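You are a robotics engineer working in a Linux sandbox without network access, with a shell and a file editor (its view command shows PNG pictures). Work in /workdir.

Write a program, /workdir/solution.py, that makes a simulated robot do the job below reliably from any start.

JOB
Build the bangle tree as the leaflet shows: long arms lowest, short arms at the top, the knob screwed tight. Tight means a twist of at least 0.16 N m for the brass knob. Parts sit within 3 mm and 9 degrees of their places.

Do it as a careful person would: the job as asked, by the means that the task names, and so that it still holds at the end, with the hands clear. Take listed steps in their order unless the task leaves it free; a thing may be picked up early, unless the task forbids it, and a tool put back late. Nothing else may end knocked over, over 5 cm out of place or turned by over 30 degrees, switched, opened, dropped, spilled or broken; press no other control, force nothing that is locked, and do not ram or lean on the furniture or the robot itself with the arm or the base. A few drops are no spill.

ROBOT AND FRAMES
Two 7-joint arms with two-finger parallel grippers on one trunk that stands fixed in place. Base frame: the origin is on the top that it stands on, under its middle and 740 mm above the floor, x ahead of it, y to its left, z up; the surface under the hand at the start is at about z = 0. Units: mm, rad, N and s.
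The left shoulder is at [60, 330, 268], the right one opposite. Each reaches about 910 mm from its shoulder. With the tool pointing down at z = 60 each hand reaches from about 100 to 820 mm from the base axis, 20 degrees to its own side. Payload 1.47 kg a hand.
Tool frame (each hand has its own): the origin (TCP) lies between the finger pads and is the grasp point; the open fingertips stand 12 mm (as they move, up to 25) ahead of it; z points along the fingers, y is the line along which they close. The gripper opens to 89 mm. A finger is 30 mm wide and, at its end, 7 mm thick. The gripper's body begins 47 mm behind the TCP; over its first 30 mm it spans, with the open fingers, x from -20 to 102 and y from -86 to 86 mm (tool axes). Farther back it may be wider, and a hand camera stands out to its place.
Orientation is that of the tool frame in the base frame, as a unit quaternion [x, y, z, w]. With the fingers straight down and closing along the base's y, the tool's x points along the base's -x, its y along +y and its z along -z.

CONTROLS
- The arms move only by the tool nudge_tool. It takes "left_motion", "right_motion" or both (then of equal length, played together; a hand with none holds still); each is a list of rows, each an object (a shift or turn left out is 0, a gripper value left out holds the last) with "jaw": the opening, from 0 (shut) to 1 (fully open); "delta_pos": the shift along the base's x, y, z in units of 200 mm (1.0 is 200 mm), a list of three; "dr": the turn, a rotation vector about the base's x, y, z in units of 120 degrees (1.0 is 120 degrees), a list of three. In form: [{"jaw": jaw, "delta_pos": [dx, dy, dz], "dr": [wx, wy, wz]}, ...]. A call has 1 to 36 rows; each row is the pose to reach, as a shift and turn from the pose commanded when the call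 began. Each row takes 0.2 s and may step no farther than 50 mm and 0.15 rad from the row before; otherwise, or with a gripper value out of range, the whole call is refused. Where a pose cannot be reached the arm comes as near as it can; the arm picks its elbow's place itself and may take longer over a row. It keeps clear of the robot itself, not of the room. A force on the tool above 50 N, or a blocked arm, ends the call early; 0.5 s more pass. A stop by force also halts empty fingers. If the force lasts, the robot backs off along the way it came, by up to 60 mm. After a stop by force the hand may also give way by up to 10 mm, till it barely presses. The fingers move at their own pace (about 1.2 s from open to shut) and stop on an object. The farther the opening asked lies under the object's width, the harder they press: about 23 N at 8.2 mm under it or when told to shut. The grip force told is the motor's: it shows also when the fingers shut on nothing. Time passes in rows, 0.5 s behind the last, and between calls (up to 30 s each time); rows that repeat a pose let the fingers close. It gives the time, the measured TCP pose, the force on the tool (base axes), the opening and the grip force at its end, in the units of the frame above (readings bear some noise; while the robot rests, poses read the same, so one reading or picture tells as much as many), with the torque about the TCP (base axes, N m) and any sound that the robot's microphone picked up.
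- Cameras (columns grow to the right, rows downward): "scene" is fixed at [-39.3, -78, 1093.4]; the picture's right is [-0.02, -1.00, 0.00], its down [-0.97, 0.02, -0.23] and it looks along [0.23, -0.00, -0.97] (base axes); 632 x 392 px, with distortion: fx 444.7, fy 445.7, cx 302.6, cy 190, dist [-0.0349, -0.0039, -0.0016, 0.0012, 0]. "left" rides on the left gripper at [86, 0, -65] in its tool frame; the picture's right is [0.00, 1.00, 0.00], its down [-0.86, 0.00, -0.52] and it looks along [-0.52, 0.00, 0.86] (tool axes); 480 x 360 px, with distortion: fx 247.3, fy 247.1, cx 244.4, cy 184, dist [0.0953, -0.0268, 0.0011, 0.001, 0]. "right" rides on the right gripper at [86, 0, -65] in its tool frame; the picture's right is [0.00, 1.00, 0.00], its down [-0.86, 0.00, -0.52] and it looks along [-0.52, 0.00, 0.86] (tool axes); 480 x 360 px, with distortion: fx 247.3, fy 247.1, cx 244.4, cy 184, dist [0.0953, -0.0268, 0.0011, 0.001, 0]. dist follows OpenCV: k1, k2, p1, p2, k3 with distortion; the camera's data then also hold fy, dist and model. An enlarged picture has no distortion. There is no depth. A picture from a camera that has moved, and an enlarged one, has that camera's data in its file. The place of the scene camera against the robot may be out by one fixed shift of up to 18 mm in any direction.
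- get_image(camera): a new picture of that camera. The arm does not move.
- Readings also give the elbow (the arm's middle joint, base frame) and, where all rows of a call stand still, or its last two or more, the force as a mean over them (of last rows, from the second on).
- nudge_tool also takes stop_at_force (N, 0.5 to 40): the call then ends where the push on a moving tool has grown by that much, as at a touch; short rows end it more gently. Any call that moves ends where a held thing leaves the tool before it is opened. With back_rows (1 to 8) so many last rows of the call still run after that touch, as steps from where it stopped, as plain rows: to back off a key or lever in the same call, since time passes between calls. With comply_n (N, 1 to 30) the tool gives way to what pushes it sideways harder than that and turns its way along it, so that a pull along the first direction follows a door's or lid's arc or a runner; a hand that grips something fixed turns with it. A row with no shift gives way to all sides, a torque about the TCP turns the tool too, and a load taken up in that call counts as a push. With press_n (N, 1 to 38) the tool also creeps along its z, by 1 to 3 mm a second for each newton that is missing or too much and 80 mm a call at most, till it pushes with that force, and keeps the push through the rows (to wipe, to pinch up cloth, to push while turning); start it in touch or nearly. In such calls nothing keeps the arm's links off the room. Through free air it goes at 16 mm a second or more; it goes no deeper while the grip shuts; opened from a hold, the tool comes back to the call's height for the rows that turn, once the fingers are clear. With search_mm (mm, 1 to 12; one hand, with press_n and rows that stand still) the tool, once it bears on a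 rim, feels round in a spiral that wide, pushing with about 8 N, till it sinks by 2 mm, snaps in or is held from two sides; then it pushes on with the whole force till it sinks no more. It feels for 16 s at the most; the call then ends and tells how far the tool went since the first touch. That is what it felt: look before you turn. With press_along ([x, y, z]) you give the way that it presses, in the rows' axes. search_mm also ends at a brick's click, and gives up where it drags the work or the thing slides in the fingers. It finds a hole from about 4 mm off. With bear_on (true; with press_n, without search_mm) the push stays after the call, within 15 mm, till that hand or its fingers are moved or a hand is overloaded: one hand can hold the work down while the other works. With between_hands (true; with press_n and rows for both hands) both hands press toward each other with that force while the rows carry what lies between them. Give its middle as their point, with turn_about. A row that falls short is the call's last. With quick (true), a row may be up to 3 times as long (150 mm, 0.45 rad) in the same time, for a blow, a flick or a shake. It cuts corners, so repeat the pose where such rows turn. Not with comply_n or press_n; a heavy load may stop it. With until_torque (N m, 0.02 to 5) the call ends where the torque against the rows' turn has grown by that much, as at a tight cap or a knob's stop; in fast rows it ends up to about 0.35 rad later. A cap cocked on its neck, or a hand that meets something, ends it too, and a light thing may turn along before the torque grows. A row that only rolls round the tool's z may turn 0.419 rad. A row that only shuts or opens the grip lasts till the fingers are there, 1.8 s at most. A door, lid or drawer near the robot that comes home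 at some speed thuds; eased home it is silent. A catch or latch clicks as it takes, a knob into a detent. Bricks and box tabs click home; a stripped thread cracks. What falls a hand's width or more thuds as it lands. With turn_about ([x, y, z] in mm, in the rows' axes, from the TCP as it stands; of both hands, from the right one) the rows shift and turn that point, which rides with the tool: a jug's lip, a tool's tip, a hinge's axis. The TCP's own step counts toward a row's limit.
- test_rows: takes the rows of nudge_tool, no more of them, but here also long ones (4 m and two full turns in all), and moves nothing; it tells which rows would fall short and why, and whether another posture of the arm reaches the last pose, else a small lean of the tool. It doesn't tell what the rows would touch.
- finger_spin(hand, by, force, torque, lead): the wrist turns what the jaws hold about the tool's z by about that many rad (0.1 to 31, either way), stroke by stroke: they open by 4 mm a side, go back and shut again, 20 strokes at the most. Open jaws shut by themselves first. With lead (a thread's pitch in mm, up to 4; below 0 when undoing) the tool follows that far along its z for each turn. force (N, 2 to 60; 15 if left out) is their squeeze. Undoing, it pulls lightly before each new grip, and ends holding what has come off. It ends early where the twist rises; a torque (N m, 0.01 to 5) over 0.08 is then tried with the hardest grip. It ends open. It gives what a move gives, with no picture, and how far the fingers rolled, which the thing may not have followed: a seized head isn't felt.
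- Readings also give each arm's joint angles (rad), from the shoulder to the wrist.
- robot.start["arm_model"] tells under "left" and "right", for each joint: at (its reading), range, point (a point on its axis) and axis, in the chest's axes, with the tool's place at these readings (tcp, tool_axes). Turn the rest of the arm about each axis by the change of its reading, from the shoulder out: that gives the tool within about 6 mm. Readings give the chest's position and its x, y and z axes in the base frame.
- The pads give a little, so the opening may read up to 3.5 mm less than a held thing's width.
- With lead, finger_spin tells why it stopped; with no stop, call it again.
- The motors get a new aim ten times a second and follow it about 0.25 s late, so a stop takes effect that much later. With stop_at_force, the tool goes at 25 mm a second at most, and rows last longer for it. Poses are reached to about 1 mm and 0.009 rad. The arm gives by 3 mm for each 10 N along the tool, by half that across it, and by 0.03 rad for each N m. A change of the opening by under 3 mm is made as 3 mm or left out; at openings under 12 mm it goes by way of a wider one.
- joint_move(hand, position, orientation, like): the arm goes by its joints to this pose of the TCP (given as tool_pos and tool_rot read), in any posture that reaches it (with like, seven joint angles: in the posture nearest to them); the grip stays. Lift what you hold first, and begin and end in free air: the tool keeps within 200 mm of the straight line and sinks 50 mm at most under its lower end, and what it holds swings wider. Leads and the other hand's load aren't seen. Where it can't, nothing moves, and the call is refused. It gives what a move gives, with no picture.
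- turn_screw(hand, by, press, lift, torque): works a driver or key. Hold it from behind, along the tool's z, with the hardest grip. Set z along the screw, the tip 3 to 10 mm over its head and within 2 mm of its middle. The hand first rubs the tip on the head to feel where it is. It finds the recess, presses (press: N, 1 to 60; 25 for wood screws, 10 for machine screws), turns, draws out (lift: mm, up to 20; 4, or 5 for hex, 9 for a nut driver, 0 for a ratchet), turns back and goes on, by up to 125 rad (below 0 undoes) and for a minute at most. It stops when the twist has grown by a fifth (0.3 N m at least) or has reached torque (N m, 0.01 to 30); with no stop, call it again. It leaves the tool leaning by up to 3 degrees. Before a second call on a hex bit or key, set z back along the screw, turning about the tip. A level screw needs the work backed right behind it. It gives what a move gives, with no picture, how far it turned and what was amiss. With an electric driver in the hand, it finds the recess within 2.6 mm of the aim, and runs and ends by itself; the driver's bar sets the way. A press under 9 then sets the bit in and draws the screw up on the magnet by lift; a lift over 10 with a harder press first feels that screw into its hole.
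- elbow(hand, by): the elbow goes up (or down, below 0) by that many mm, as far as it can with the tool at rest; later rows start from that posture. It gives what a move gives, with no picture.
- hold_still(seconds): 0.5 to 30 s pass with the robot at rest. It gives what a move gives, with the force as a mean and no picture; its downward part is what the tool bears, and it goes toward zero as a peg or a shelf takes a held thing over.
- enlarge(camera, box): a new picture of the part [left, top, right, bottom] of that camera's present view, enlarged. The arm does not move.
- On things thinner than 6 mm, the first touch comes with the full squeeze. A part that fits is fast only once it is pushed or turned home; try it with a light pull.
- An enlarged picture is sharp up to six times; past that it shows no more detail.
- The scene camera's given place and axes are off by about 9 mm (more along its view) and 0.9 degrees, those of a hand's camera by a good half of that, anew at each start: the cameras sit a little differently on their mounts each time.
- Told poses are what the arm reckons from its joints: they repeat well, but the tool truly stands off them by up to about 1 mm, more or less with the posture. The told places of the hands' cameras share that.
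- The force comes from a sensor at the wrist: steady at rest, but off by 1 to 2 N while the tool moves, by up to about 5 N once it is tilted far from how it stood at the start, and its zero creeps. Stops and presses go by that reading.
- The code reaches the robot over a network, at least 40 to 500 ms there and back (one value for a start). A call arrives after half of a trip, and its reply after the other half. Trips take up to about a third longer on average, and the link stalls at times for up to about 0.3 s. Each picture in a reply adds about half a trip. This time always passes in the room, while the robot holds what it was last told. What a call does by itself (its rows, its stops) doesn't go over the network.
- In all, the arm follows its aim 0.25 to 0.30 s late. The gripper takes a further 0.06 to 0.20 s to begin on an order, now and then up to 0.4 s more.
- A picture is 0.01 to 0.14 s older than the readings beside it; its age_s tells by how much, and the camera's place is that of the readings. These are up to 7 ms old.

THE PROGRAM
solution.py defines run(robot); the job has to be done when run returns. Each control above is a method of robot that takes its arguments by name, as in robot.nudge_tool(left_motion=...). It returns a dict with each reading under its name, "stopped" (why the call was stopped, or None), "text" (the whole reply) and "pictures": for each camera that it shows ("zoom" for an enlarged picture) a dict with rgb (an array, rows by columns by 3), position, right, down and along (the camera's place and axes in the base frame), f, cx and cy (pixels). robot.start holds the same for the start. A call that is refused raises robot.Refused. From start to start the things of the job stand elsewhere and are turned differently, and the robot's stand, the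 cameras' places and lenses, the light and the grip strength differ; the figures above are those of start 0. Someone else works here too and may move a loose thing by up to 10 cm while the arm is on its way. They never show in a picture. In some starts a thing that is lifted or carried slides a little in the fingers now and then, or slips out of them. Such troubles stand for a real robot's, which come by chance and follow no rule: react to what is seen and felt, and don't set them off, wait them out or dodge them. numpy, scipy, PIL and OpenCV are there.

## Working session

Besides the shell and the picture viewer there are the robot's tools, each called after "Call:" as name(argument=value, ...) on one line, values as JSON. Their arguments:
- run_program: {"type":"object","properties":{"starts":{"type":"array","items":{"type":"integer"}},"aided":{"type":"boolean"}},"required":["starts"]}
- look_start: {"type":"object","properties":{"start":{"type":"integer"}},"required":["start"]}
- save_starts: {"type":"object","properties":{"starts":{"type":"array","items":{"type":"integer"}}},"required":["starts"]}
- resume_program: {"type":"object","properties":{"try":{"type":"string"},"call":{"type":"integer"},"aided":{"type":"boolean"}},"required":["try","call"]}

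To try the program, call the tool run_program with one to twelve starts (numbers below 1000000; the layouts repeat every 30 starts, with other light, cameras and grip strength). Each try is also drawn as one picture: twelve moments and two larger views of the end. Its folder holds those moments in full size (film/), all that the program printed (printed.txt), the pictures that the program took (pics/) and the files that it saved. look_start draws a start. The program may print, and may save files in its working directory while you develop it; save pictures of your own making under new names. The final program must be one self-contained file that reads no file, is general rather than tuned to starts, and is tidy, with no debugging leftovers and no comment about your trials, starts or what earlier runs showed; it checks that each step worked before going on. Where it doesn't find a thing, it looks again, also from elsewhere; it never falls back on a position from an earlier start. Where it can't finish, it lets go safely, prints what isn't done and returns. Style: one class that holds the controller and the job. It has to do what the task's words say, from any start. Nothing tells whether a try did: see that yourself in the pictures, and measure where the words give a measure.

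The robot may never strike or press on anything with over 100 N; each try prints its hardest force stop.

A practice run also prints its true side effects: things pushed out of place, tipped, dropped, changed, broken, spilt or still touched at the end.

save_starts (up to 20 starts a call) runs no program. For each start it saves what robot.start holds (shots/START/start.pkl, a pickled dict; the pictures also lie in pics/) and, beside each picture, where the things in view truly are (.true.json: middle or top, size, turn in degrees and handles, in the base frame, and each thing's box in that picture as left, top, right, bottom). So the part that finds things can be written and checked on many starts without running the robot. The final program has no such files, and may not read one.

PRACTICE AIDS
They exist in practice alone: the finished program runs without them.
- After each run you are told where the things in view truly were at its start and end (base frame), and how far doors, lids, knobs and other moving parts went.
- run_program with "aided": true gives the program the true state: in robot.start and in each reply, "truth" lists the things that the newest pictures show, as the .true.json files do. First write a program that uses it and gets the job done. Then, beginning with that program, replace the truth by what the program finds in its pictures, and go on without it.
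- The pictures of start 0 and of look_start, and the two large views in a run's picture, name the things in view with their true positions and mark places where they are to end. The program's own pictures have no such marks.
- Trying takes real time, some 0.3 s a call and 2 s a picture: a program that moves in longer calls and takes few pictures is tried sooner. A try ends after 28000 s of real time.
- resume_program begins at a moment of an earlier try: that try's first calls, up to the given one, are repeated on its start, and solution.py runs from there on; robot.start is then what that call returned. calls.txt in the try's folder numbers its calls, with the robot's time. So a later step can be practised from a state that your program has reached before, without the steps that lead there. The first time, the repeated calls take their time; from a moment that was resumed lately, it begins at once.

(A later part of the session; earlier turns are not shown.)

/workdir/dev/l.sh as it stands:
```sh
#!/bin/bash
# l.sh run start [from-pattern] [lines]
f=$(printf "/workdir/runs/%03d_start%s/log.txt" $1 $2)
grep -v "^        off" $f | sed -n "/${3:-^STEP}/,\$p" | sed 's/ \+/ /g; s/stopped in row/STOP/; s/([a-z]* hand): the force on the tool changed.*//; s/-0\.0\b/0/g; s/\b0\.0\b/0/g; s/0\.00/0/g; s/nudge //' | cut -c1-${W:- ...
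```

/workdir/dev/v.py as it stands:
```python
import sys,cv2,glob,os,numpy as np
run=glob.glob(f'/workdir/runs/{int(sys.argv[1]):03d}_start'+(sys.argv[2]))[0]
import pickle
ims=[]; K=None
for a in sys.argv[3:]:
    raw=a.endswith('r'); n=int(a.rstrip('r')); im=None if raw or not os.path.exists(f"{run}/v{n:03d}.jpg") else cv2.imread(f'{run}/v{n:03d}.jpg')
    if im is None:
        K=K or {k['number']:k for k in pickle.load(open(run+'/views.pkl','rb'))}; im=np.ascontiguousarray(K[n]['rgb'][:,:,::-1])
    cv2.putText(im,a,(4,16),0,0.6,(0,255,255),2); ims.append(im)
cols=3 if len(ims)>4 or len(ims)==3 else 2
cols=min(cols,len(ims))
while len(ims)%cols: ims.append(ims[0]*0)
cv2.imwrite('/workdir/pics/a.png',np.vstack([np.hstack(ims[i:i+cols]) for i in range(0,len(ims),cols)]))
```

```bash
cd /workdir; W=200 dev/l.sh 34 37 "STEP 7 dark" 110
```

```text
STEP 7 dark hub t 805.8 call 477
 plan dark hub right fit cost 2.1 take [166.2 -549.7 28.2|-95.4 40.0 180.0] give [357.3 -505.1 138.2|-1.8 40.0 180.0]
 t809.5 r 1 [394.1 -504.3 225.1|0 8.0 179.7] F [0.2 0.5 0.4] M -0.05 o 71.6 j3 -0.6 j7 -0.3 e 562 
 t815.1 r 20 [165.3 -549.5 82.5|-95.3 39.9 179.9] F [ 0.1 0.6 -0.2] M 0.04 o 71.6 j3 -1.1 j7 0.1 e 555 
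 fit [71] ['dark hub'] share 0.84 n 454 (-2.09 -1.60 1.67|-0.04 -0.01 0.04) [167.5 -534.7 1.2|54.7 0 0]
 fit [71] ['dark hub'] share 0.84 n 455 (0.47 0.83 -0.33|-0.04 -0 0.04) [167.5 -534.7 1.2|54.7 0 0]
 fit [71] ['dark hub'] share 0.84 n 454 (-1.28 -1.03 0.67|-0.04 -0 0.04) [167.5 -534.7 1.2|54.7 0 0]
 t820.8 r 3 [165.9 -547.4 63.5|-95.3 39.9 179.9] F [ 0.1 0.9 -0.1] M 0.09 o 71.6 j3 -1.0 j7 0 e 548 
 t824.0 r 8 [166.2 -547.8 28.2|-95.2 39.9 -179.9] F [ 0.2 0.7 -0.2] M 0.05 o 71.6 j3 -0.9 j7 -0.1 e 530 
 t826.4 r 1 [166.4 -547.9 28.6|-95.2 39.9 -179.9] F [0.2 0.4 0. ] M 0.01 o 57.7 j3 -0.9 j7 -0.1 e 530 
 t832.2 r 21 [359.2 -504.4 237.3|-2.1 39.9 179.8] F [0.4 0.9 0.2] M -0.02 o 57.7 j3 -0.6 j7 -0.4 e 552 
 t835.1 r 4 [358.7 -449.6 237.7|-1.8 40.2 -179.9] F [0.1 0.7 0. ] M 0 o 57.7 j3 -0.5 j7 -0.2 e 556 
 fit [72] ['dark hub'] share 0.74 n 155 (-0.25 0.59 0.02|-0.03 0.02 0.31) [344.3 -450.7 210.2|148.3 -0.1 0]
 t840.6 r 5 [355.4 -560.5 238.2|-1.9 39.7 179.8] F [0.2 1. 0.4] M 0.02 o 57.7 j3 -0.7 j7 -0.5 e 544 
 fit [73] ['dark hub'] share 0.51 n 95 (-0.67 1.77 -0.04|-0.16 0.01 4.66) [341.9 -562.2 210.9|153.2 0.2 -0.2]
 fit [73] ['dark hub'] share 0.51 n 95 (-0.67 1.77 -0.04|-0.16 0.01 4.66) [341.9 -562.2 210.9|153.2 0.2 -0.2]
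 fit [73] ['dark hub'] share 0.37 n 70 (-0.04 2.16 -1.60|0.11 0.85 3.67) [341.2 -562.2 206.3|152.2 1.0 0.1]
 fit [73] ['dark hub'] share 0.37 n 70 (-0.03 2.10 1.11|-0.21 1.22 3.58) [341.2 -562.1 206.0|152.1 1.4 -0.2]
 fit [72, 73] ['foot'] share 0.81 n 335 (-0.80 0.26 0.88|0.04 -0.02 0.17) [343.3 -504.6 0.9|13.3 0 0]
 t845.9 r 4 [357.4 -503.5 234.2|-7.0 40.0 179.9] F [0.2 0.6 0.3] M 0.03 o 57.7 j3 -0.6 j7 -0.3 e 550 
 t847.6 r 1 [357.3 -503.6 229.1|-7.0 40.0 179.9] F [-0.1 0.9 0.2] M 0.05 o 57.7 j3 -0.6 j7 -0.3 e 549 
 t852.7 r 21 [356.9 -504.3 211.1|-7.0 40.0 179.7] F [-0.3 -0.5 0. ] M 0.02 o 57.7 j3 -0.6 j7 -0.3 e 547 STOP 18 
 t854.4 r 1 [357.1 -504.4 212.2|-7.0 40.0 179.9] F [0. 0.8 0.2] M 0.05 o 57.7 j3 -0.6 j7 -0.3 e 548 
 t856.8 r 7 [356.8 -504.6 210.1|-7.0 40.1 179.7] F [-1.1 -0.2 1.1] M -0.03 o 57.7 j3 -0.6 j7 -0.3 e 547 STOP 5 
 t858.6 r 1 [356.9 -504.8 211.1|-7.0 40.0 179.9] F [0. 1. 0.] M 0.02 o 57.7 j3 -0.6 j7 -0.3 e 547 
 t861.0 r 6 [356.4 -505.2 208.6|-7.0 40.0 179.7] F [-0.3 0.1 0.7] M 0.05 o 57.7 j3 -0.6 j7 -0.3 e 547 STOP 5 
 t862.7 r 1 [356.3 -505.2 209.5|-7.0 40.0 179.9] F [0.4 0.6 0.3] M -0 o 57.7 j3 -0.6 j7 -0.3 e 547 
 t864.8 r 3 [356.4 -505.4 229.7|-7.0 39.9 179.7] F [-0.3 0.7 0. ] M 0.05 o 57.7 j3 -0.6 j7 -0.3 e 549 
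 t866.6 r 1 [356.9 -502.6 229.5|-6.5 40.0 179.8] F [0.1 0.9 0.3] M 0.04 o 57.7 j3 -0.6 j7 -0.3 e 550 
 t871.5 r 21 [356.6 -504.0 211.4|-6.5 40.0 179.8] F [ 0.3 -0.5 0.4] M 0.04 o 57.7 j3 -0.6 j7 -0.3 e 548 STOP 17 
 t873.2 r 1 [356.5 -504.0 212.8|-6.3 40.1 -179.9] F [ 0.2 -0.3 0.4] M 0.09 o 57.7 j3 -0.6 j7 -0.3 e 548 
 t875.7 r 7 [356.8 -504.8 210.1|-6.3 40.1 -179.9] F [ 0.1 -0.3 0.7] M 0.06 o 57.7 j3 -0.6 j7 -0.3 e 547 STOP 5 
 t877.4 r 1 [356.7 -504.4 210.7|-6.1 40.1 -179.8] F [0.3 0.9 0.4] M 0.02 o 57.7 j3 -0.6 j7 -0.3 e 547 
 t879.9 r 6 [356.5 -505.2 208.7|-6.3 40.1 -179.9] F [ 0.2 -0.6 0.2] M 0.06 o 57.7 j3 -0.6 j7 -0.3 e 547 STOP 5 
 t881.6 r 1 [356.8 -505.1 209.8|-6.1 40.1 -179.8] F [0.5 0.7 0.4] M -0 o 57.7 j3 -0.6 j7 -0.3 e 547 
 t883.8 r 3 [357.2 -504.6 230.0|-6.1 40.1 -179.8] F [0.2 0.8 0.2] M 0.01 o 57.7 j3 -0.6 j7 -0.3 e 549 
 t885.5 r 1 [357.6 -504.0 229.4|-7.0 39.9 179.7] F [0.1 0.9 0.1] M 0.02 o 57.7 j3 -0.6 j7 -0.3 e 549 
 t890.7 r 21 [357.0 -504.6 210.0|-7.0 40.0 179.7] F [-0.1 0.2 0.5] M 0.09 o 57.7 j3 -0.6 j7 -0.3 e 547 STOP 18 
 t892.4 r 1 [357.4 -504.1 210.9|-7.1 40.1 179.6] F [-1.5 -0.5 0.2] M 0.03 o 57.7 j3 -0.6 j7 -0.3 e 547 
 t894.7 r 6 [356.8 -504.7 209.5|-7.1 40.0 179.6] F [-0.7 -0.2 0.7] M 0.06 o 57.7 j3 -0.6 j7 -0.3 e 547 STOP 4 
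 t896.5 r 1 [357.0 -504.5 211.3|-7.1 40.0 179.6] F [0.1 0.7 0.4] M 0.04 o 57.7 j3 -0.6 j7 -0.3 e 548 
 t899.4 r 6 [356.5 -505.3 205.7|-7.1 40.0 179.6] F [-0.3 0. 0. ] M 0.02 o 57.7 j3 -0.6 j7 -0.3 e 547 STOP 6 
 t901.1 r 1 [356.5 -505.2 207.0|-7.1 40.0 179.6] F [0.1 0.5 0.4] M 0.05 o 57.7 j3 -0.6 j7 -0.3 e 547 
 t903.2 r 3 [356.9 -505.2 229.3|-7.1 40.0 179.6] F [0.2 0.7 0.4] M 0.04 o 57.7 j3 -0.6 j7 -0.3 e 549 
 t905.0 r 1 [356.9 -505.0 238.8|-7.1 40.0 179.6] F [0.1 1. 0.1] M 0.02 o 57.7 j3 -0.6 j7 -0.3 e 550 
 t907.8 r 4 [364.4 -449.2 237.3|-6.8 40.4 179.9] F [0. 0.6 0.1] M 0.04 o 57.7 j3 -0.6 j7 -0.2 e 553 
 fit [74] ['dark hub'] share 0.64 n 121 (0.27 0.09 -0.64|0.27 0.86 -0.55) [350.1 -450.5 209.1|147.7 0.6 0.3]
 t913.2 r 5 [350.8 -558.7 237.1|-6.8 39.9 179.7] F [-0.2 0.9 0.6] M 0.09 o 57.7 j3 -0.6 j7 -0.4 e 543 
 fit [75] ['dark hub'] share 0.65 n 120 (-0.31 -0.02 -0.15|0.11 0.30 0.35) [337.2 -559.9 209.2|148.1 1.3 0.4]
 fit [74, 75] ['foot'] share 0.75 n 308 (-0.84 0.50 0.61|0.02 -0.01 -0.12) [343.2 -504.4 0.6|13.1 0 0]
 t918.2 r 4 [357.6 -503.1 234.5|-5.9 41.2 -179.0] F [0.1 0.8 0.5] M 0.06 o 57.7 j3 -0.6 j7 -0.3 e 548 
 t919.9 r 1 [356.2 -503.6 230.1|-6.0 41.1 -178.9] F [-0.4 0.7 0.5] M 0.12 o 57.7 j3 -0.6 j7 -0.3 e 548 
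 t924.5 r 22 [356.3 -504.0 214.2|-6.1 41.2 -179.0] F [ 0. -0.7 0.1] M 0.10 o 57.7 j3 -0.6 j7 -0.3 e 546 STOP 16 
 t926.3 r 1 [356.3 -504.2 216.2|-6.1 41.1 -179.0] F [0.1 0.6 0.4] M 0.06 o 57.7 j3 -0.6 j7 -0.3 e 546 
 t929.2 r 10 [356.8 -505.1 210.9|-6.1 41.1 -179.0] F [ 0.1 -0.3 0.2] M 0.11 o 57.7 j3 -0.6 j7 -0.3 e 545 STOP 7 
 t930.9 r 1 [356.8 -504.9 212.1|-6.0 41.2 -178.9] F [ 0. -0.6 1.1] M 0.06 o 57.7 j3 -0.6 j7 -0.3 e 546 
 t933.4 r 7 [356.9 -505.7 209.2|-6.1 41.1 -179.0] F [ 0.4 -0.7 0.2] M 0.07 o 57.7 j3 -0.6 j7 -0.3 e 545 STOP 5 
 t935.1 r 1 [357.1 -505.3 210.2|-5.9 41.2 -179.0] F [ 0.2 -0.4 0.9] M 0.06 o 57.7 j3 -0.6 j7 -0.3 e 545 
 t937.3 r 3 [356.8 -505.0 230.1|-6.1 41.1 -179.0] F [0. 0.6 0.3] M 0.05 o 57.7 j3 -0.6 j7 -0.3 e 547 
 t939.0 r 1 [359.2 -504.5 229.9|-6.4 40.8 -179.5] F [-0.2 0.8 0.5] M 0.09 o 57.7 j3 -0.6 j7 -0.3 e 547 
 t942.2 r 21 [359.0 -505.0 222.1|-6.4 40.8 -179.5] F [-0.2 0.8 0.1] M 0.04 o 57.7 j3 -0.6 j7 -0.3 e 547 STOP 9 
 t944.0 r 1 [359.2 -504.8 222.9|-6.4 40.8 -179.5] F [0. 0.7 0.1] M 0.03 o 57.7 j3 -0.6 j7 -0.3 e 547 
 t947.8 r 16 [358.8 -504.4 213.2|-6.4 40.8 -179.5] F [-0.6 0.3 0.7] M 0.01 o 57.7 j3 -0.6 j7 -0.3 e 546 STOP 12 
 t949.6 r 1 [358.7 -503.9 214.2|-6.4 40.8 -179.5] F [-0.2 0.5 -0.1] M 0.02 o 57.7 j3 -0.6 j7 -0.3 e 546 
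 t951.7 r 8 [358.6 -504.6 212.7|-6.4 40.8 -179.5] F [-0.5 0.5 0.1] M -0.02 o 57.7 j3 -0.6 j7 -0.3 e 546 STOP 3 
 t953.5 r 1 [358.8 -504.6 213.8|-6.4 40.8 -179.5] F [-0.2 0.6 0.2] M 0.06 o 57.7 j3 -0.6 j7 -0.3 e 546 
 t955.6 r 3 [358.5 -505.0 229.5|-6.4 40.8 -179.5] F [ 0.1 0.4 -0.1] M -0.01 o 57.7 j3 -0.6 j7 -0.3 e 548 
 t957.4 r 1 [357.6 -504.3 230.5|-5.7 40.8 -178.4] F [0. 0.9 0. ] M 0.02 o 57.7 j3 -0.6 j7 -0.3 e 548 
 t962.5 r 22 [357.7 -504.9 211.7|-5.8 40.7 -178.5] F [ 0.2 -0.5 0.1] M 0.06 o 57.7 j3 -0.6 j7 -0.3 e 546 STOP 18 
 t964.2 r 1 [357.5 -504.5 212.8|-5.6 40.7 -178.4] F [0. 0.5 0.5] M 0.06 o 57.7 j3 -0.6 j7 -0.3 e 546 
 t966.6 r 7 [357.5 -505.5 209.9|-5.8 40.8 -178.5] F [ 0. -0.4 0.1] M 0.06 o 57.7 j3 -0.6 j7 -0.3 e 545 STOP 5 
 t968.4 r 1 [357.4 -505.3 211.3|-5.6 40.7 -178.4] F [0. 0.7 0.1] M 0.04 o 57.7 j3 -0.6 j7 -0.3 e 546 
 t971.0 r 6 [357.0 -506.2 207.9|-5.8 40.7 -178.5] F [-0.1 -0.9 -0.5] M 0.04 o 57.7 j3 -0.6 j7 -0.3 e 545 STOP 6 
 t972.7 r 1 [357.2 -505.7 209.4|-5.7 40.8 -178.4] F [-0.3 0.7 0.1] M 0.07 o 57.7 j3 -0.6 j7 -0.3 e 545 
 t974.9 r 3 [357.7 -505.3 229.7|-5.7 40.8 -178.4] F [0.1 0.6 0.2] M 0.03 o 57.7 j3 -0.6 j7 -0.3 e 548 
 t976.6 r 1 [357.6 -506.0 239.5|-5.7 40.8 -178.4] F [-0.1 0.7 -0.2] M 0.02 o 57.7 j3 -0.6 j7 -0.3 e 548 
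 t979.5 r 4 [364.4 -449.0 238.7|-6.1 41.1 -179.0] F [0.1 0.5 0.2] M 0.03 o 57.7 j3 -0.5 j7 -0.2 e 552 
 fit [76] ['dark hub'] share 0.67 n 124 (0.30 -0.03 0.12|-0.09 -0.28 -0.13) [349.7 -449.6 210.9|147.9 -0.4 -0.1]
 t984.8 r 5 [352.3 -559.1 237.5|-6.4 40.7 -179.5] F [0.2 0.8 0. ] M -0.01 o 57.7 j3 -0.6 j7 -0.5 e 541 
 fit [77] ['dark hub'] share 0.65 n 120 (-0.57 -0.11 -0.18|-0.12 0.50 0.51) [338.3 -559.3 209.1|148.4 0.5 -0.1]
 fit [76, 77] ['foot'] share 0.77 n 315 (-0.47 0.46 0.89|0.01 0 0.02) [343.5 -504.3 0.9|13.2 0 0]
 t989.7 r 4 [357.5 -503.4 234.5|-6.3 41.5 -179.4] F [-0.1 0.6 0.1] M 0.06 o 57.7 j3 -0.5 j7 -0.3 e 547 
 t991.4 r 1 [357.1 -504.5 229.5|-6.3 41.5 -179.4] F [-0.2 0.8 0.2] M 0.07 o 57.7 j3 -0.6 j7 -0.3 e 547 
 t997.1 r 21 [357.0 -505.3 207.4|-6.3 41.5 -179.4] F [-0.2 -0.3 -0.3] M 0.07 o 57.7 j3 -0.5 j7 -0.3 e 545 STOP 21 
 t998.8 r 1 [357.3 -505.0 208.9|-6.3 41.4 -179.4] F [0. 0.6 0.2] M 0.04 o 57.7 j3 -0.5 j7 -0.3 e 545 
 t1001.9 r 4 [357.0 -505.5 205.3|-6.5 41.6 -179.5] F [-0.8 0.1 0.2] M -0.01 o 57.7 j3 -0.5 j7 -0.3 e 544 STOP 4 
 t1003.6 r 1 [356.9 -505.6 206.0|-6.1 41.1 -179.1] F [-0.6 -0.1 0. ] M 0.04 o 57.7 j3 -0.5 j7 -0.3 e 545 
 t1005.5 r 2 [356.8 -505.6 204.9|-6.1 41.1 -179.1] F [-0.1 0.4 0.2] M -0 o 57.7 j3 -0.5 j7 -0.3 e 545 
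 t1007.7 r 12 [356.6 -505.6 198.8|-6.2 41.0 -179.0] F [ 0.3 0.4 -1.6] M 0.08 o 57.7 j3 -0.5 j7 -0.3 e 544 STOP 3 
 t1009.5 r 1 [356.6 -505.8 199.4|-6.2 41.0 -179.0] F [ 0.3 0.6 -1.4] M 0.07 o 57.7 j3 -0.5 j7 -0.3 e 544 
 t1011.6 r 25 [356.5 -505.6 197.8|-6.0 41.0 -178.9] F [ 0.3 0.4 -2.2] M 0.11 o 57.7 j3 -0.5 j7 -0.3 e 544 STOP 3 
 t1013.3 r 1 [356.8 -505.4 199.9|-6.1 41.1 -179.1] F [-1.1 -0.9 -1.5] M 0.01 o 57.7 j3 -0.5 j7 -0.3 e 544 
 t1015.4 r 25 [356.8 -505.4 198.5|-6.1 41.0 -179.1] F [ 0.1 0. -1.7] M 0.06 o 57.7 j3 -0.5 j7 -0.3 e 544 STOP 3 
 t1017.1 r 1 [356.6 -505.5 199.7|-6.2 41.0 -179.0] F [ 0.4 0.5 -1.3] M 0.10 o 57.7 j3 -0.5 j7 -0.3 e 544 
 t1019.3 r 3 [357.3 -505.8 231.0|-6.2 41.1 -179.1] F [-0.1 0.6 0.2] M 0.06 o 57.7 j3 -0.5 j7 -0.3 e 547 
 t1021.0 r 1 [359.0 -503.1 229.5|-7.0 41.5 -179.4] F [0. 0.7 0.3] M 0.05 o 57.7 j3 -0.5 j7 -0.3 e 546 
 t1024.3 r 21 [358.5 -503.2 221.7|-7.0 41.5 -179.4] F [ 0. 0.1 -0.1] M 0.08 o 57.7 j3 -0.5 j7 -0.3 e 546 STOP 9 
 t1026.1 r 1 [358.6 -503.1 223.2|-6.9 41.5 -179.4] F [-0.3 0.9 -0.1] M 0.05 o 57.7 j3 -0.5 j7 -0.3 e 546 
 t1030.0 r 16 [358.3 -503.5 212.6|-7.0 41.5 -179.6] F [-0.6 -0.4 0.3] M 0.10 o 57.7 j3 -0.5 j7 -0.3 e 545 STOP 12 
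 t1031.7 r 1 [358.3 -503.8 213.6|-7.0 41.5 -179.6] F [0.1 0.7 0.3] M 0.03 o 57.7 j3 -0.5 j7 -0.3 e 545 
 t1034.3 r 8 [357.9 -504.7 210.2|-7.0 41.6 -179.6] F [-0.6 -0.4 -0.1] M 0.05 o 57.7 j3 -0.5 j7 -0.3 e 545 STOP 6 
 t1036.0 r 1 [357.9 -504.4 211.6|-7.0 41.5 -179.6] F [-0.2 0.6 0.1] M 0.07 o 57.7 j3 -0.5 j7 -0.3 e 545 
 t1038.2 r 3 [357.8 -504.5 230.3|-7.0 41.5 -179.6] F [-0.1 0.7 0.2] M 0.05 o 57.7 j3 -0.5 j7 -0.3 e 547 
 t1039.9 r 1 [357.4 -504.5 239.2|-7.0 41.5 -179.6] F [0. 1.1 0.4] M 0.06 o 57.7 j3 -0.5 j7 -0.3 e 548 
PRINT Setback: the dark hub doesn't go into its place
 t1042.9 r 7 [357.9 -504.4 269.9|-7.0 41.5 -179.6] F [-0.2 0.9 0. ] M 0.04 o 57.7 j3 -0.5 j7 -0.3 e 550 
 t1048.4 r 16 [381.1 -126.3 239.0|80.5 41.0 -178.7] F [ 0. -0.2 1.1] M 0.18 o 57.7 j3 0.1 j7 -0.5 e 547 
 t1057.2 r 36 [381.4 -125.9 62.6|80.0 41.4 -179.1] F [ 0.1 -0.3 0.9] M 0.18 o 57.7 j3 0.1 j7 -0.4 e 511 
 t1059.3 r 3 [380.7 -126.5 47.9|80.2 41.5 -179.2] F [ 0.1 -0.4 1. ] M 0.19 o 57.7 j3 0.1 j7 -0.4 e 506 
 t1063.1 r 11 [380.4 -125.9 29.4|80.0 41.3 -179.2] F [-0.1 -0.4 1.1] M 0.21 o 57.7 j3 0.1 j7 -0.3 e 498 STOP 11 
```

```bash
cd /workdir; python3 dev/v.py 34 37 72 73 74 75; ls runs/034_start37; ls runs/034_start37/film
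```

```text
calls.txt
film
film.png
log.txt
pics
printed.txt
solution.py
states
survey.pkl
v015.jpg
v016.jpg
v017.jpg
v018.jpg
v019.jpg
v020.jpg
v021.jpg
v022.jpg
v024.jpg
v025.jpg
v026.jpg
v027.jpg
v028.jpg
v029.jpg
v030.jpg
v031.jpg
v032.jpg
v033.jpg
v034.jpg
v035.jpg
v036.jpg
v037.jpg
v038.jpg
v039.jpg
v041.jpg
v042.jpg
v043.jpg
v044.jpg
v045.jpg
v046.jpg
v047.jpg
v049.jpg
v050.jpg
v051.jpg
v052.jpg
v053.jpg
v054.jpg
v055.jpg
v057.jpg
v058.jpg
v059.jpg
v060.jpg
v061.jpg
v062.jpg
v063.jpg
v065.jpg
v066.jpg
v067.jpg
v068.jpg
v069.jpg
v070.jpg
v071.jpg
v072.jpg
v073.jpg
v074.jpg
v075.jpg
v076.jpg
v077.jpg
v078.jpg
v079.jpg
v080.jpg
v082.jpg
v083.jpg
v084.jpg
v085.jpg
v086.jpg
v087.jpg
v088.jpg
v089.jpg
v090.jpg
v092.jpg
v093.jpg
v094.jpg
v095.jpg
v096.jpg
v097.jpg
v098.jpg
v100.jpg
v101.jpg
v102.jpg
v103.jpg
v104.jpg
v105.jpg
v106.jpg
v108.jpg
v109.jpg
v110.jpg
v111.jpg
v112.jpg
v113.jpg
v114.jpg
v115.jpg
v117.jpg
v118.jpg
v119.jpg
v120.jpg
v121.jpg
v122.jpg
v124.jpg
v125.jpg
v126.jpg
v127.jpg
v128.jpg
v129.jpg
v130.jpg
v131.jpg
v132.jpg
v133.jpg
v134.jpg
v135.jpg
v136.jpg
v137.jpg
v138.jpg
v140.jpg
v141.jpg
v142.jpg
v143.jpg
v144.jpg
v145.jpg
v146.jpg
v148.jpg
v149.jpg
v150.jpg
v151.jpg
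v152.jpg
v153.jpg
v154.jpg
v156.jpg
v157.jpg
v158.jpg
v159.jpg
v160.jpg
v161.jpg
v162.jpg
v164.jpg
v165.jpg
v166.jpg
v167.jpg
v168.jpg
v169.jpg
views.pkl
00_0s.png
01_58s.png
02_116s.png
03_201s.png
04_320s.png
05_502s.png
06_786s.png
07_1025s.png
08_1264s.png
09_1476s.png
10_1816s.png
11_2178s.png
```

View /workdir/pics/a.png

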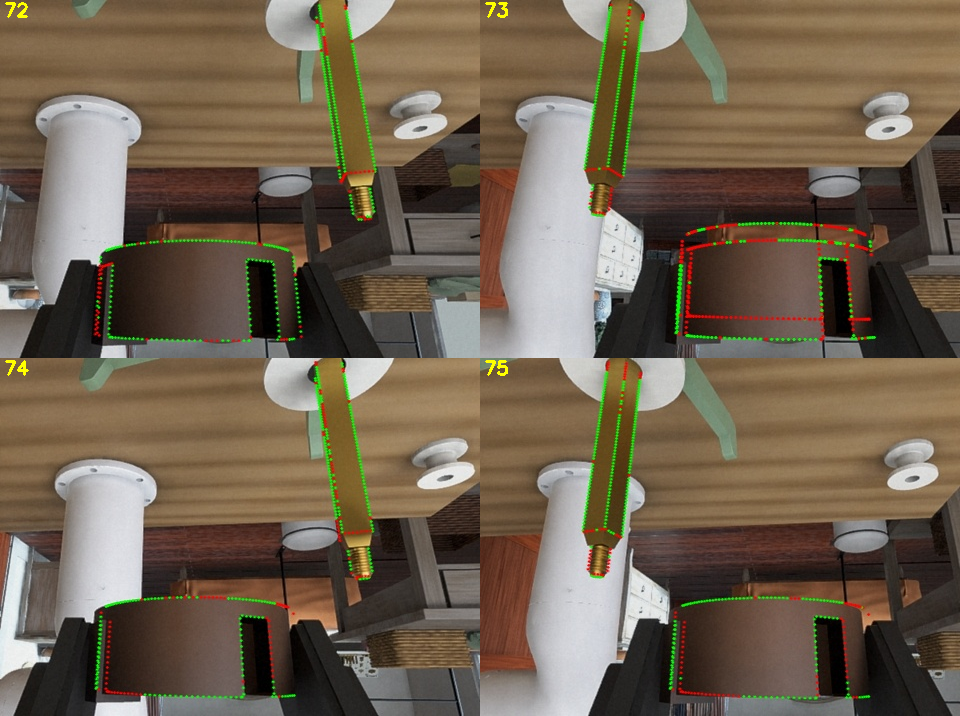

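```bash
cd /workdir; cat dev/src/c_fit.py; cat dev/wrap.py
```

```text
# ------------------------------------------------------------------ measuring in pictures

def project(view, points):
    """Pixels of base-frame points, and their distance along the view."""
    local = (points - view.frame[:3, 3]) @ view.frame[:3, :3]
    depth = np.maximum(local[..., 2], 1e-3)
    return local[..., :2] / depth[..., None] * view.f + view.centre, depth


def on_plane(view, pixels, height):
    """Where the rays through these pixels meet the level plane at that height."""
    flat = (np.asarray(pixels, float) - view.centre) / view.f
    rays = np.concatenate([flat, np.ones_like(flat[..., :1])], -1) @ view.frame[:3, :3].T
    eye = view.frame[:3, 3]
    return eye + rays * ((height - eye[2]) / np.minimum(rays[..., 2:], -1e-3))


def lookup(image, pixels):
    pixels = pixels.astype(np.float32)
    return cv2.remap(image, pixels[..., 0], pixels[..., 1], cv2.INTER_LINEAR, borderMode=cv2.BORDER_CONSTANT)


def edge_field(view, blur):
    """Per pixel the colour gradient in doubled-angle form, and its square; with the level of mere grain."""
    if blur not in view.fields:
        smooth = cv2.GaussianBlur(np.log(view.rgb.astype(np.float32) + 12), (0, 0), blur)
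        gx, gy = (cv2.Sobel(smooth, -1, dx, 1 - dx, ksize=1) * blur / 2 for dx in (1, 0))
        xx, yy, xy = (gx * gx).sum(2), (gy * gy).sum(2), (gx * gy).sum(2)
        grain = min(5 * np.percentile(xx + yy, 40), 4e-4) + 4e-5
        view.fields[blur] = np.dstack([xx - yy, 2 * xy, xx + yy]), grain
    return view.fields[blur]


def hidden(points, eye, bodies, margin):
    """Which points have one of the convex bodies, grown by margin, between them and the eye."""
    result = np.zeros(len(points), bool)
    for planes in bodies:
        outside = points @ planes[:, :3].T + planes[:, 3] - margin
        rate = (eye - points) @ planes[:, :3].T
        crossing = -outside / np.where(np.abs(rate) < 1e-9, 1e-9, rate)
        enter = np.where(rate < -1e-9, crossing, 0).max(1)
        leave = np.where(rate >= -1e-9, crossing, 1).min(1)
        result |= np.maximum(enter, 0) < np.minimum(leave, 1)
    return result


def visible_edges(view, model, frame, blockers=(), whole=False):
    """The model's edge points that the view shows (base frame), and their normals in the picture."""
    eye = carry(inv(frame), view.frame[:3, 3])
    points, tangents, aside = [model.points], [model.tangents], carry(inv(model.rest), eye)[:2]
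    for (radius, low, high), side in product(model.tubes, (-1, 1)):
        if norm(aside) > radius + 1:
            heights = np.arange(low + model.spacing / 2, high, model.spacing)
            line = model.rest @ pose(yaw=heading(aside) + side * np.degrees(np.arccos(radius / norm(aside))))
            points.append(carry(line, (radius, 0, 0) + heights[:, None] * UP))
            tangents.append(np.tile(line[:3, 2], (len(heights), 1)))
    points, tangents = np.vstack(points), np.vstack(tangents)
    grazing = eye - 0.1 * norm(eye) * UP
    keep = ~hidden(points, eye, model.bodies, -0.15) & ~hidden(points, grazing, model.bodies, -0.15)
    points, tangents = carry(frame, points[keep]), tangents[keep] @ frame[:3, :3].T
    pixels, depth = project(view, points)
    along = project(view, points + 0.1 * tangents)[0] - pixels
    length = norm(along, axis=1)
    keep = (length * depth > 0.035 * view.f) & (depth > 20)
    if not whole:
        keep &= ((pixels > 3) & (pixels < np.array(view.rgb.shape[1::-1]) - 4)).all(1)
        for bodies, place in [*view.blockers, *blockers]:
            back = inv(place)
            keep[keep] = ~hidden(carry(back, points[keep]), carry(back, view.frame[:3, 3]), bodies, 0.6)
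    return points[keep], along[keep, ::-1] * (1, -1) / length[keep, None]


def doubled(normals):
    return np.c_[normals[:, 0] ** 2 - normals[:, 1] ** 2, 2 * normals[:, 0] * normals[:, 1]]


def search(view, model, frames, reach, blockers=()):
    """The best of these poses, each also shifted along the table by up to `reach`, and its score."""
    pixel = max(project(view, frames[0][:3, 3])[1], 60) / view.f
    step = max(pixel, reach / 12)
    field, grain = edge_field(view, max(0.8, round(0.7 * step / pixel)))
    field = field[..., :2] / (field[..., 2:] + 2 * grain)
    ticks = np.arange(-int(reach / step), int(reach / step) + 1) * step
    shifts = np.array(list(product(ticks, ticks, [0.0])))
    best = (frames[0], -1.0)
    for frame in frames:
        points, normals = visible_edges(view, model, frame, blockers)
        if len(points) > 10:
            every = len(points) // 150 + 1
            seen = lookup(field, project(view, points[::every] + shifts[:, None])[0])
            scores = np.einsum("spc,pc->s", seen, doubled(normals[::every])) / (seen.shape[1] + 5)
            if scores.max() > best[1]:
                best = (shifted(frame, shifts[scores.argmax()]), scores.max())
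    return best


def edge_offsets(view, points, normals, width):
    """For each point the offset in pixels to the likeliest edge along its normal, and a weight for it."""
    field, grain = edge_field(view, 0.8)
    ticks = np.arange(-np.ceil(2.5 * width) - 1, np.ceil(2.5 * width) + 1.5, 0.5)
    seen = lookup(field, project(view, points)[0][:, None] + ticks[:, None] * normals[:, None])
    across = np.einsum("psc,pc->ps", seen[..., :2], doubled(normals))
    across = cv2.GaussianBlur(np.sqrt(np.maximum(across, 0)), (5, 1), 1.0)
    before, here, after = across[:, :-2], across[:, 1:-1], across[:, 2:]
    is_edge = (here > before) & (here >= after) & (here ** 2 > 0.5 * seen[:, 1:-1, 2])
    offsets = ticks[1:-1] + 0.25 * (after - before) / np.maximum(2 * here - before - after, 1e-9)
    weights = np.where(is_edge, here ** 2 / (here ** 2 + grain) * np.exp(-0.5 * (offsets / width) ** 2), 0)
    pick = np.arange(len(points)), (weights * here ** 0.3).argmax(1)
    return np.where(weights[pick] > 0, offsets[pick], 0), weights[pick]


def fit(views, model, frame, spread, blockers=(), width=1.5):
    """Lays the model's edges on those of the pictures, from up to about `width` mm off.

    `spread` gives the standard deviations (mm, rad; the model's axes) about the given pose. The result
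    holds the pose, the number of edge points in sight and of those found, their ratio and the information matrix.
    """
    prior = frame
    stiffness = np.diag(1 / np.array(spread, float) ** 2)
    for width in np.geomspace(width, 0.1, 9):
        information, pull, found = np.zeros((6, 6)), np.zeros(6), []
        for view in views:
            points, normals = visible_edges(view, model, frame, blockers)
            if len(points) < 6:
                continue
            pixels, depth = project(view, points)
            pixel = depth.mean() / view.f
            offsets, weights = edge_offsets(view, points, normals, max(width / pixel, 0.9))
            sight = np.c_[normals, -((pixels - view.centre) * normals).sum(1) / view.f] * (view.f / depth[:, None])
            sight = sight @ view.frame[:3, :3].T @ frame[:3, :3]
            slopes = np.c_[sight, np.cross(carry(inv(frame), points), sight)]
            scale = 0.15 / max(0.3, 0.07 / pixel, 0.3 * width / pixel) ** 2
            information += scale * (slopes.T * weights) @ slopes
            pull += scale * slopes.T @ (weights * offsets)
            found += list((weights > 0.2) & (np.abs(offsets) < max(1.0, 0.2 / pixel)))
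        error = to_vector(inv(prior) @ frame)
        frame = frame @ from_vector(np.linalg.solve(information + stiffness, pull - stiffness @ error))
    return Record(frame=frame, sighted=len(found), count=sum(found), share=sum(found) / max(len(found), 1),
                  information=information)


def best_fit(views, model, guesses, spread, blockers=(), width=1.5):
    return max((fit(views, model, guess, spread, blockers, width) for guess in guesses), key=lambda seen: seen.share)




# ======== practice wrapper
import gzip, pickle, time, traceback, os
np.set_printoptions(precision=2, suppress=True, linewidth=200)
LOG = open("log.txt", "w")
def log(*a):
    print(*a, file=LOG, flush=True)
_print = print
def print(*a, **k):
    if "file" not in k: log("PRINT", *a)
    _print(*a, **k)
def brief(T):
    e = Rotation.from_matrix(T[:3, :3]).as_euler("ZYX", degrees=True)
    return "[%.1f %.1f %.1f|%.1f %.1f %.1f]" % (*T[:3, 3], *e)
def delta(a, b):
    v = to_vector(inv(a) @ b); return "(%.2f %.2f %.2f|%.2f %.2f %.2f)" % (*v[:3], *np.degrees(v[3:]))
def overlay(view, model, T, blockers):
    if not hasattr(view, "im"): view.im = np.ascontiguousarray(view.rgb[:, :, ::-1]).copy()
    P, N = visible_edges(view, model, T, blockers)
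    if len(P) < 2: return
    uv, z = project(view, P); o, w = edge_offsets(view, P, N, 1.0)
    for u, oo, ww in zip(uv, o, w):
        c = (0, 255, 0) if ww > 0.2 and abs(oo) < max(1, 0.2 * view.f / z.mean()) else (0, 0, 255)
        cv2.circle(view.im, tuple(int(round(x * 16)) for x in u), 12, c, -1, cv2.LINE_AA, 4)
    cv2.imwrite("v%03d.jpg" % view.number, view.im)
_fit = fit
QUIET = [0]
def fit(views, model, frame, spread, blockers=(), width=1.5):
    r = _fit(views, model, frame, spread, blockers, width)
    if not QUIET[0]:
        name = [k for k in KINDS if KINDS[k].shape.points is model.points]
        log("      fit", [getattr(v, "number", -1) for v in views], name[:1], "share %.2f n %d" % (r.share, r.count), delta(frame, r.frame), brief(r.frame))
        for v in views:
            if hasattr(v, "number"): overlay(v, model, r.frame, blockers)
    return r
def _quiet(f):
    def g(*a, **k):
        QUIET[0] += 1
        try: return f(*a, **k)
        finally: QUIET[0] -= 1
    return g
spot, calibrate, recognise = _quiet(spot), _quiet(calibrate), _quiet(recognise)
_votes, _identify, _overlap = end_votes, identify, overlap
def end_votes(view, *a):
    r = _votes(view, *a); log("      votes", view.number, r); return r
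def overlap(view, kind, frame):
    r = _overlap(view, kind, frame); log("      lie", kind, "%.2f" % r, brief(frame)); return r
def identify(view, kind, guess):
    r = _identify(view, kind, guess)
    log("      identify", view.number, kind, brief(guess), "->", r and (r.kind, brief(r.frame), "%.2f" % r.merit))
    if r and not KINDS[r.kind].askew: overlay(view, KINDS[r.kind].shape, r.frame, ())
    return r
class Dev(TreeBuilder):
    shots = 0; calls = 0
    def call(self, control, **a):
        super().call(control, **a); r = self.reply; h = self.hand
        if control == "hold_still": return
        n = len(a.get(h + "_motion", []))
        extra = "|".join(l for l in r["text"].split("\n") if l and not l.startswith(("left_", "right_", "chest", "time_s", "left joints", "right joints"))).split("; the commanded pose")[0]
        log("    t%.1f" % r["time_s"], h[0], control[:5], n, brief(self.tool()), "F", np.round(r[h + "_contact_force"], 1), "M %.2f" % (np.array(r[h + "_moment"]) @ self.tool()[:3, 1]), "o", r[h + "_opening"], "j3 %.1f j7 %.1f e %.0f" % (r[h + "_joint angles"][2], r[h + "_joint angles"][6], r[h + "_elbow"][2]), extra[:300])
    def play(self, poses, **o):
        ok = super().play(poses, **o)
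        g = self.tool()[:3, 3] - poses[-1][:3, 3]
        if 0: log("        off", g, "%.2f deg" % np.degrees(gap(self.tool(), poses[-1])[1]))
        return ok
    def look(self, corners=None):
        v = super().look(corners); self.shots += 1; v.number = self.shots
        self.kept.append({k: getattr(v, k) for k in ("rgb", "f", "centre", "frame", "hand", "blockers", "number", "tool")})
        return v
    kept = []
    def reaches(self, poses):
        ok = super().reaches(poses)
        if not ok: log("    not in reach", self.hand[0], len(poses), brief(poses[-1]), " ".join(self.robot.last["text"].split())[:330])
        return ok
    def choose(self, plans, *a):
        p = super().choose(plans, *a)
        if p: log("  plan", p.part.kind, p.hand, p.purpose, "cost %.1f" % p.cost, "take", brief(p.part.frame @ p.taking), "give", brief(p.goal @ p.holding))
        return p
    def choose_site(self):
        s = super().choose_site(); log("  site", brief(s), "from", brief(self.foot.frame)); return s
    def advance(self):
        save_state(self); log("STEP", len(self.built), TREE[len(self.built)][0] if self.site_ready else "-", "t", self.reply["time_s"], "call", self.robot.n); return super().advance()
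    def survey(self):
        t = time.process_time(); super().survey()
        log("survey cpu %.0f" % (time.process_time() - t), {h: to_vector(m) * [1, 1, 1, 57.3, 57.3, 57.3] for h, m in self.mounts.items()})
        for p in (self.foot, *self.loose): log("  ", p.kind, brief(p.frame), "%.2f" % p.merit)
        if self.missing(): print("missing", self.missing())
        pickle.dump(dict(room=self.room.astype(np.float16), table=self.table, parts=[(p.kind, p.frame) for p in (self.foot, *self.loose)], mounts=self.mounts, n=self.shots - 2), open("survey.pkl", "wb"))
class Proxy:
    def __init__(self, robot): self.r = robot; self.n = 0; self.wall = {}; self.start = robot.start; self.Refused = robot.Refused
    def __getattr__(self, name):
        def f(**k):
            t = time.time(); self.n += 1
            try:
                self.last = getattr(self.r, name)(**k); return self.last
            finally:
                w = self.wall.setdefault(name, [0, 0.0]); w[0] += 1; w[1] = round(w[1] + time.time() - t, 1)
        return f
def save_state(d):
    os.makedirs("states", exist_ok=True)
    S = {k: v for k, v in vars(d).items() if k not in ("robot", "kept", "insist")}
    S["room"] = d.room.astype(np.float16); S["reserved"] = d.reserved.astype(np.float16); S["lenses"] = {h: {**l, "rgb": np.zeros(l["rgb"].shape[:2] + (0,))} for h, l in d.lenses.items()}; S["reply"] = {k: v for k, v in d.reply.items() if k != "pictures"}
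    pickle.dump(S, gzip.open("states/%d.pkl" % d.robot.n, "wb", 1))
RESUME = None
def run(robot):
    robot = Proxy(robot)
    if RESUME:
        d = Dev.__new__(Dev); vars(d).update(pickle.load(gzip.open("/workdir/runs/%s/states/%d.pkl" % RESUME, "rb")))
        d.robot = robot; d.room = d.room.astype(np.float32); d.reserved = d.reserved.astype(np.float32); robot.n = RESUME[1]
    else:
        d = Dev(robot)
    t = time.time()
    try:
        JOB(d)
    except Exception:
        log(traceback.format_exc()[-700:]); print(traceback.format_exc().strip().split("\n")[-1][:200])
    pickle.dump(d.kept, open("views.pkl", "wb"))
    log("wall", round(time.time() - t), "cpu", round(time.process_time()), robot.wall)
def JOB(d):
    d.build()
```

```bash
cd /workdir; W=200 dev/l.sh 34 50 "STEP 2 long" 32; cat dev/lib.py | head -80
```

```text
STEP 2 long arm t 364.6 call 256
 plan long arm right fit cost 1.6 take [474.0 -100.1 29.9|3.3 12.0 180.0] give [417.6 -434.3 89.9|21.2 12.0 180.0]
 t367.9 r 1 [382.7 -501.8 213.8|-60.2 8.1 180.0] F [-0.1 -1.1 -0.8] M -0.14 o 21.9 j3 2.0 j7 1.4 e 348 
 t372.4 r 19 [474.2 -100.8 84.3|3.6 12.0 -179.9] F [ 0.1 -1.2 0.2] M -0 o 21.9 j3 1.6 j7 1.2 e 337 
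 fit [37] ['long arm'] share 0.88 n 261 (0.37 -0.20 0.64|-0.04 -0.05 0.53) [472.3 -99.4 0.1|3.9 0 0]
 fit [37] ['long arm'] share 0.91 n 268 (-0.28 -0.07 -0.04|-0.02 -0.03 0.52) [474.2 -99.3 1.5|3.9 0 0]
 fit [37] ['long arm'] share 0.88 n 261 (-0.10 -0.34 -0.31|-0.04 -0.05 0.53) [472.4 -99.4 0.2|3.9 -0.1 0]
 t375.5 r 3 [476.0 -99.8 64.2|3.7 11.8 -179.8] F [-0.2 -0.9 -0.3] M 0.03 o 21.9 j3 1.5 j7 1.2 e 330 
 t377.5 r 7 [479.2 -97.8 46.1|3.8 10.8 179.6] F [-0.7 -0.7 0.1] M 0.11 o 21.9 j3 1.5 j7 1.2 e 324 the right forearm leant on something, up to 58 N|hardest press of base, trunk or arm so far: 57 N|stop
PRINT Setback: the fingers met something at the long arm
 t380.4 r 11 [478.9 -98.2 269.8|3.7 11.0 179.7] F [ 0.1 -1.1 -0.3] M 0.01 o 21.9 j3 1.8 j7 1.1 e 412 the right forearm leant on something, up to 14 N|hardest press of base, trunk or arm so far: 57 N|s
 t381.7 r 1 [478.9 -98.2 269.7|3.7 11.0 179.7] F [ 0. -0.9 -0.3] M 0.02 o 14.0 j3 1.8 j7 1.1 e 412 hardest press of base, trunk or arm so far: 57 N|stops so far: 1
 t386.1 r 17 [351.7 -417.6 239.1|-79.9 -31.0 -179.9] F [-0.5 -1. -0.3] M -0.09 o 14.0 j3 2.3 j7 2.2 e 422 hardest press of base, trunk or arm so far: 57 N|stops so far: 1
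 fit [38] ['foot'] share 0.87 n 156 (0.47 0.26 0.39|-0.09 -0.07 4.86) [357.9 -458.5 0.4|26.5 -0.1 -0.1]
 t389.0 r 3 [351.1 -418.2 259.0|-79.8 -30.8 -179.9] F [-0.6 -0.6 -0.6] M -0 o 14.0 j3 2.4 j7 2.2 e 426 hardest press of base, trunk or arm so far: 57 N|stops so far: 1
 fit [39, 40] [] share 0.91 n 755 (0.47 0.31 -0.21|-0.18 -0.10 -0.83) [358.2 -458.0 -0.2|21.7 -0.1 -0.2]
 t397.9 r 23 [461.6 -132.4 239.1|60.1 -30.9 -180.0] F [ 0.1 -1. -0.2] M 0.11 o 14.0 j3 2.0 j7 0.2 e 277 hardest press of base, trunk or arm so far: 57 N|stops so far: 1
STEP 2 long arm t 399.0 call 287
 plan long arm right fit cost 1.6 take [342.1 -92.8 29.9|80.6 12.0 180.0] give [381.5 -518.1 89.9|-68.8 12.0 180.0]
 t404.4 r 1 [460.0 -131.8 239.0|60.0 -31.0 -179.8] F [-0.2 -1.2 -0.4] M 0.15 o 21.9 j3 2.0 j7 0.2 e 277 hardest press of base, trunk or arm so far: 57 N|stops so far: 1
 t407.7 r 13 [343.0 -92.4 85.0|80.6 12.0 179.8] F [-0.3 -0.9 -0.1] M 0.12 o 21.9 j3 1.7 j7 0.2 e 358 hardest press of base, trunk or arm so far: 57 N|stops so far: 1
 fit [42] ['long arm'] share 0.92 n 272 (0.05 0.04 0.28|-0.08 -0.06 -0.10) [341.3 -95.8 -0.2|80.5 -0.1 -0.1]
 fit [42] ['long arm'] share 0.89 n 255 (-0.71 0.11 -0.45|-0.06 -0.03 -0.08) [341.7 -94.0 1.1|80.5 0 -0.1]
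 fit [42] ['long arm'] share 0.89 n 256 (0.28 0.27 0.54|-0.06 -0.03 -0.08) [341.7 -94.0 1.0|80.5 0 -0.1]
 t410.9 r 3 [341.6 -94.3 64.6|80.3 11.9 179.8] F [-0.6 -0.7 0.1] M 0.11 o 21.9 j3 1.6 j7 0.3 e 348 hardest press of base, trunk or arm so far: 57 N|stops so far: 1
 t413.0 r 7 [342.0 -94.6 30.2|80.2 12.0 179.8] F [-0.4 -1.2 -0.3] M 0.16 o 21.9 j3 1.6 j7 0.3 e 335 hardest press of base, trunk or arm so far: 57 N|stops so far: 1
 fit [42, 43] ['long arm'] share 0.89 n 457 (0.81 0.01 1.10|-0.07 -0.72 -0.05) [341.5 -95.0 0.9|80.5 -0.7 -0.1]
 t415.8 r 1 [341.9 -94.7 30.5|80.2 12.0 179.8] F [-0.4 -1.3 -0.5] M 0.16 o 8.1 j3 1.6 j7 0.3 e 335 hardest press of base, trunk or arm so far: 57 N|stops so far: 1
 t422.1 r 27 [383.1 -515.8 239.7|-68.6 12.8 -179.8] F [ 0. -1.3 -0.5] M -0.18 o 8.1 j3 2.0 j7 1.4 e 392 hardest press of base, trunk or arm so far: 57 N|stops so far: 1
 fit [44] [] share 0.91 n 496 (-0.69 1.06 0.11|-0.16 0.21 0.10) [357.2 -457.3 0.1|21.8 0.2 -0.2]
 t425.2 r 5 [382.0 -516.8 129.3|-68.9 12.6 -179.9] F [ 0. -1.2 0. ] M -0.14 o 8.1 j3 1.8 j7 1.5 e 353 hardest press of base, trunk or arm so far: 57 N|stops so far: 1
 t426.9 r 4 [432.9 -496.9 130.0|-68.9 12.6 -180.0] F [-0.2 -0.9 -0.5] M -0.11 o 8.1 j3 1.7 j7 1.5 e 360 hardest press of base, trunk or arm so far: 57 N|stops so far: 1
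import glob,pickle,json,sys,time
sys.path.insert(0,'/workdir/dev')
for _f in sorted(glob.glob('/workdir/dev/src/*.py')): exec(compile(open(_f).read(),_f,'exec'))
np.set_printoptions(precision=2,suppress=True,linewidth=170)
def camT(p):
    T=np.eye(4); M=np.c_[p['right'],p['down'],p['along']]; u,_,v=np.linalg.svd(M); T[:3,:3]=u@v; T[:3,3]=p['position']; return T
def mkview(p,X=np.eye(4)):
    return Record(rgb=p['rgb'],f=p['f'],centre=np.array([p['cx'],p['cy']]),frame=camT(p)@X,told=camT(p),fields={},blockers=[])
def toolT(p,q):
    T=np.eye(4); T[:3,:3]=Rotation.from_quat(q).as_matrix(); T[:3,3]=p; return T
def draw(view,items,k=1,txt=None,blockers=()):
    im=cv2.resize(np.ascontiguousarray(view.rgb[:,:,::-1]),None,fx=k,fy=k,interpolation=cv2.INTER_CUBIC)
    for model,T in items:
        P,N=visible_edges(view,model,T,blockers)
        if not len(P): continue
        uv,z=project(view,P); o,w=edge_offsets(view,P,N,1.0)
        for u,oo,ww in zip(uv,o,w):
            c=(0,255,0) if ww>0.2 and abs(oo)<max(1,0.2*view.f/z.mean()) else (0,0,255)
            cv2.circle(im,tuple(int(round(((x+0.5)*k-0.5)*16)) for x in u),16,c,-1,cv2.LINE_AA,4)
    if txt: cv2.putText(im,txt,(4,16),0,0.5,(0,255,255),1,cv2.LINE_AA)
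    return im
def tile(ims,cols,out):
    H=max(i.shape[0] for i in ims); W=max(i.shape[1] for i in ims); T=[]
    for i in ims:
        c=np.zeros((H,W,3),np.uint8); c[:i.shape[0],:i.shape[1]]=i; T.append(c)
    while len(T)%cols: T.append(np.zeros_like(T[0]))
    cv2.imwrite(out,np.vstack([np.hstack(T[i:i+cols]) for i in range(0,len(T),cols)]))
def loadviews(n,s,fix=True):
    run=f'/workdir/runs/{n:03d}_start{s}'; V={k['number']:Record(**k,fields={}) for k in pickle.load(open(run+'/views.pkl','rb'))}
    S=pickle.load(open(run+'/survey.pkl','rb'))
    if fix:
        for i,v in V.items():
            if i<=S.get('n',9): v.frame=v.frame@S['mounts'][v.hand]
    return V,S
def offline(n,s):
    S=pickle.load(open(f'/workdir/runs/{n:03d}_start{s}/survey.pkl','rb'))
    b=TreeBuilder(Record(Refused=KeyError,start={'pictures':{'left':None,'right':None}})); b.hand='right'
    b.room=S['room'].astype(np.float32); b.room[b.room==330]=0; b.room=np.maximum(b.room,stamp(ROBOT)); b.table=S['table']; P=[Record(kind=k,frame=f) for k,f in S['parts']]; b.foot=P[0]; b.loose=P[1:]
    return b
def showmap(H,table,parts):
    im=cv2.applyColorMap((np.sqrt(H/300).clip(0,1)*255).astype(np.uint8),cv2.COLORMAP_JET); im[H==0]=90; im[(table>0)&(H==0)]=255
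    S=stamp([carry(p.frame,c) for p in parts for c in KINDS[p.kind].shape.pieces]); im[S>0]=(0,0,0)
    return np.ascontiguousarray(im[::-1,::-1][60:500,150:950])
import gzip
def loadstate(n,s,c):
    b=TreeBuilder.__new__(TreeBuilder); vars(b).update(pickle.load(gzip.open(f'/workdir/runs/{n:03d}_start{s}/states/{c}.pkl','rb')))
    b.room=b.room.astype(np.float32); b.reserved=b.reserved.astype(np.float32); return b
def br(T):
    e=Rotation.from_matrix(T[:3,:3]).as_euler('ZYX',degrees=True); return "[%.1f %.1f %.1f|%.1f %.1f %.1f]"%(*T[:3,3],*e)
```

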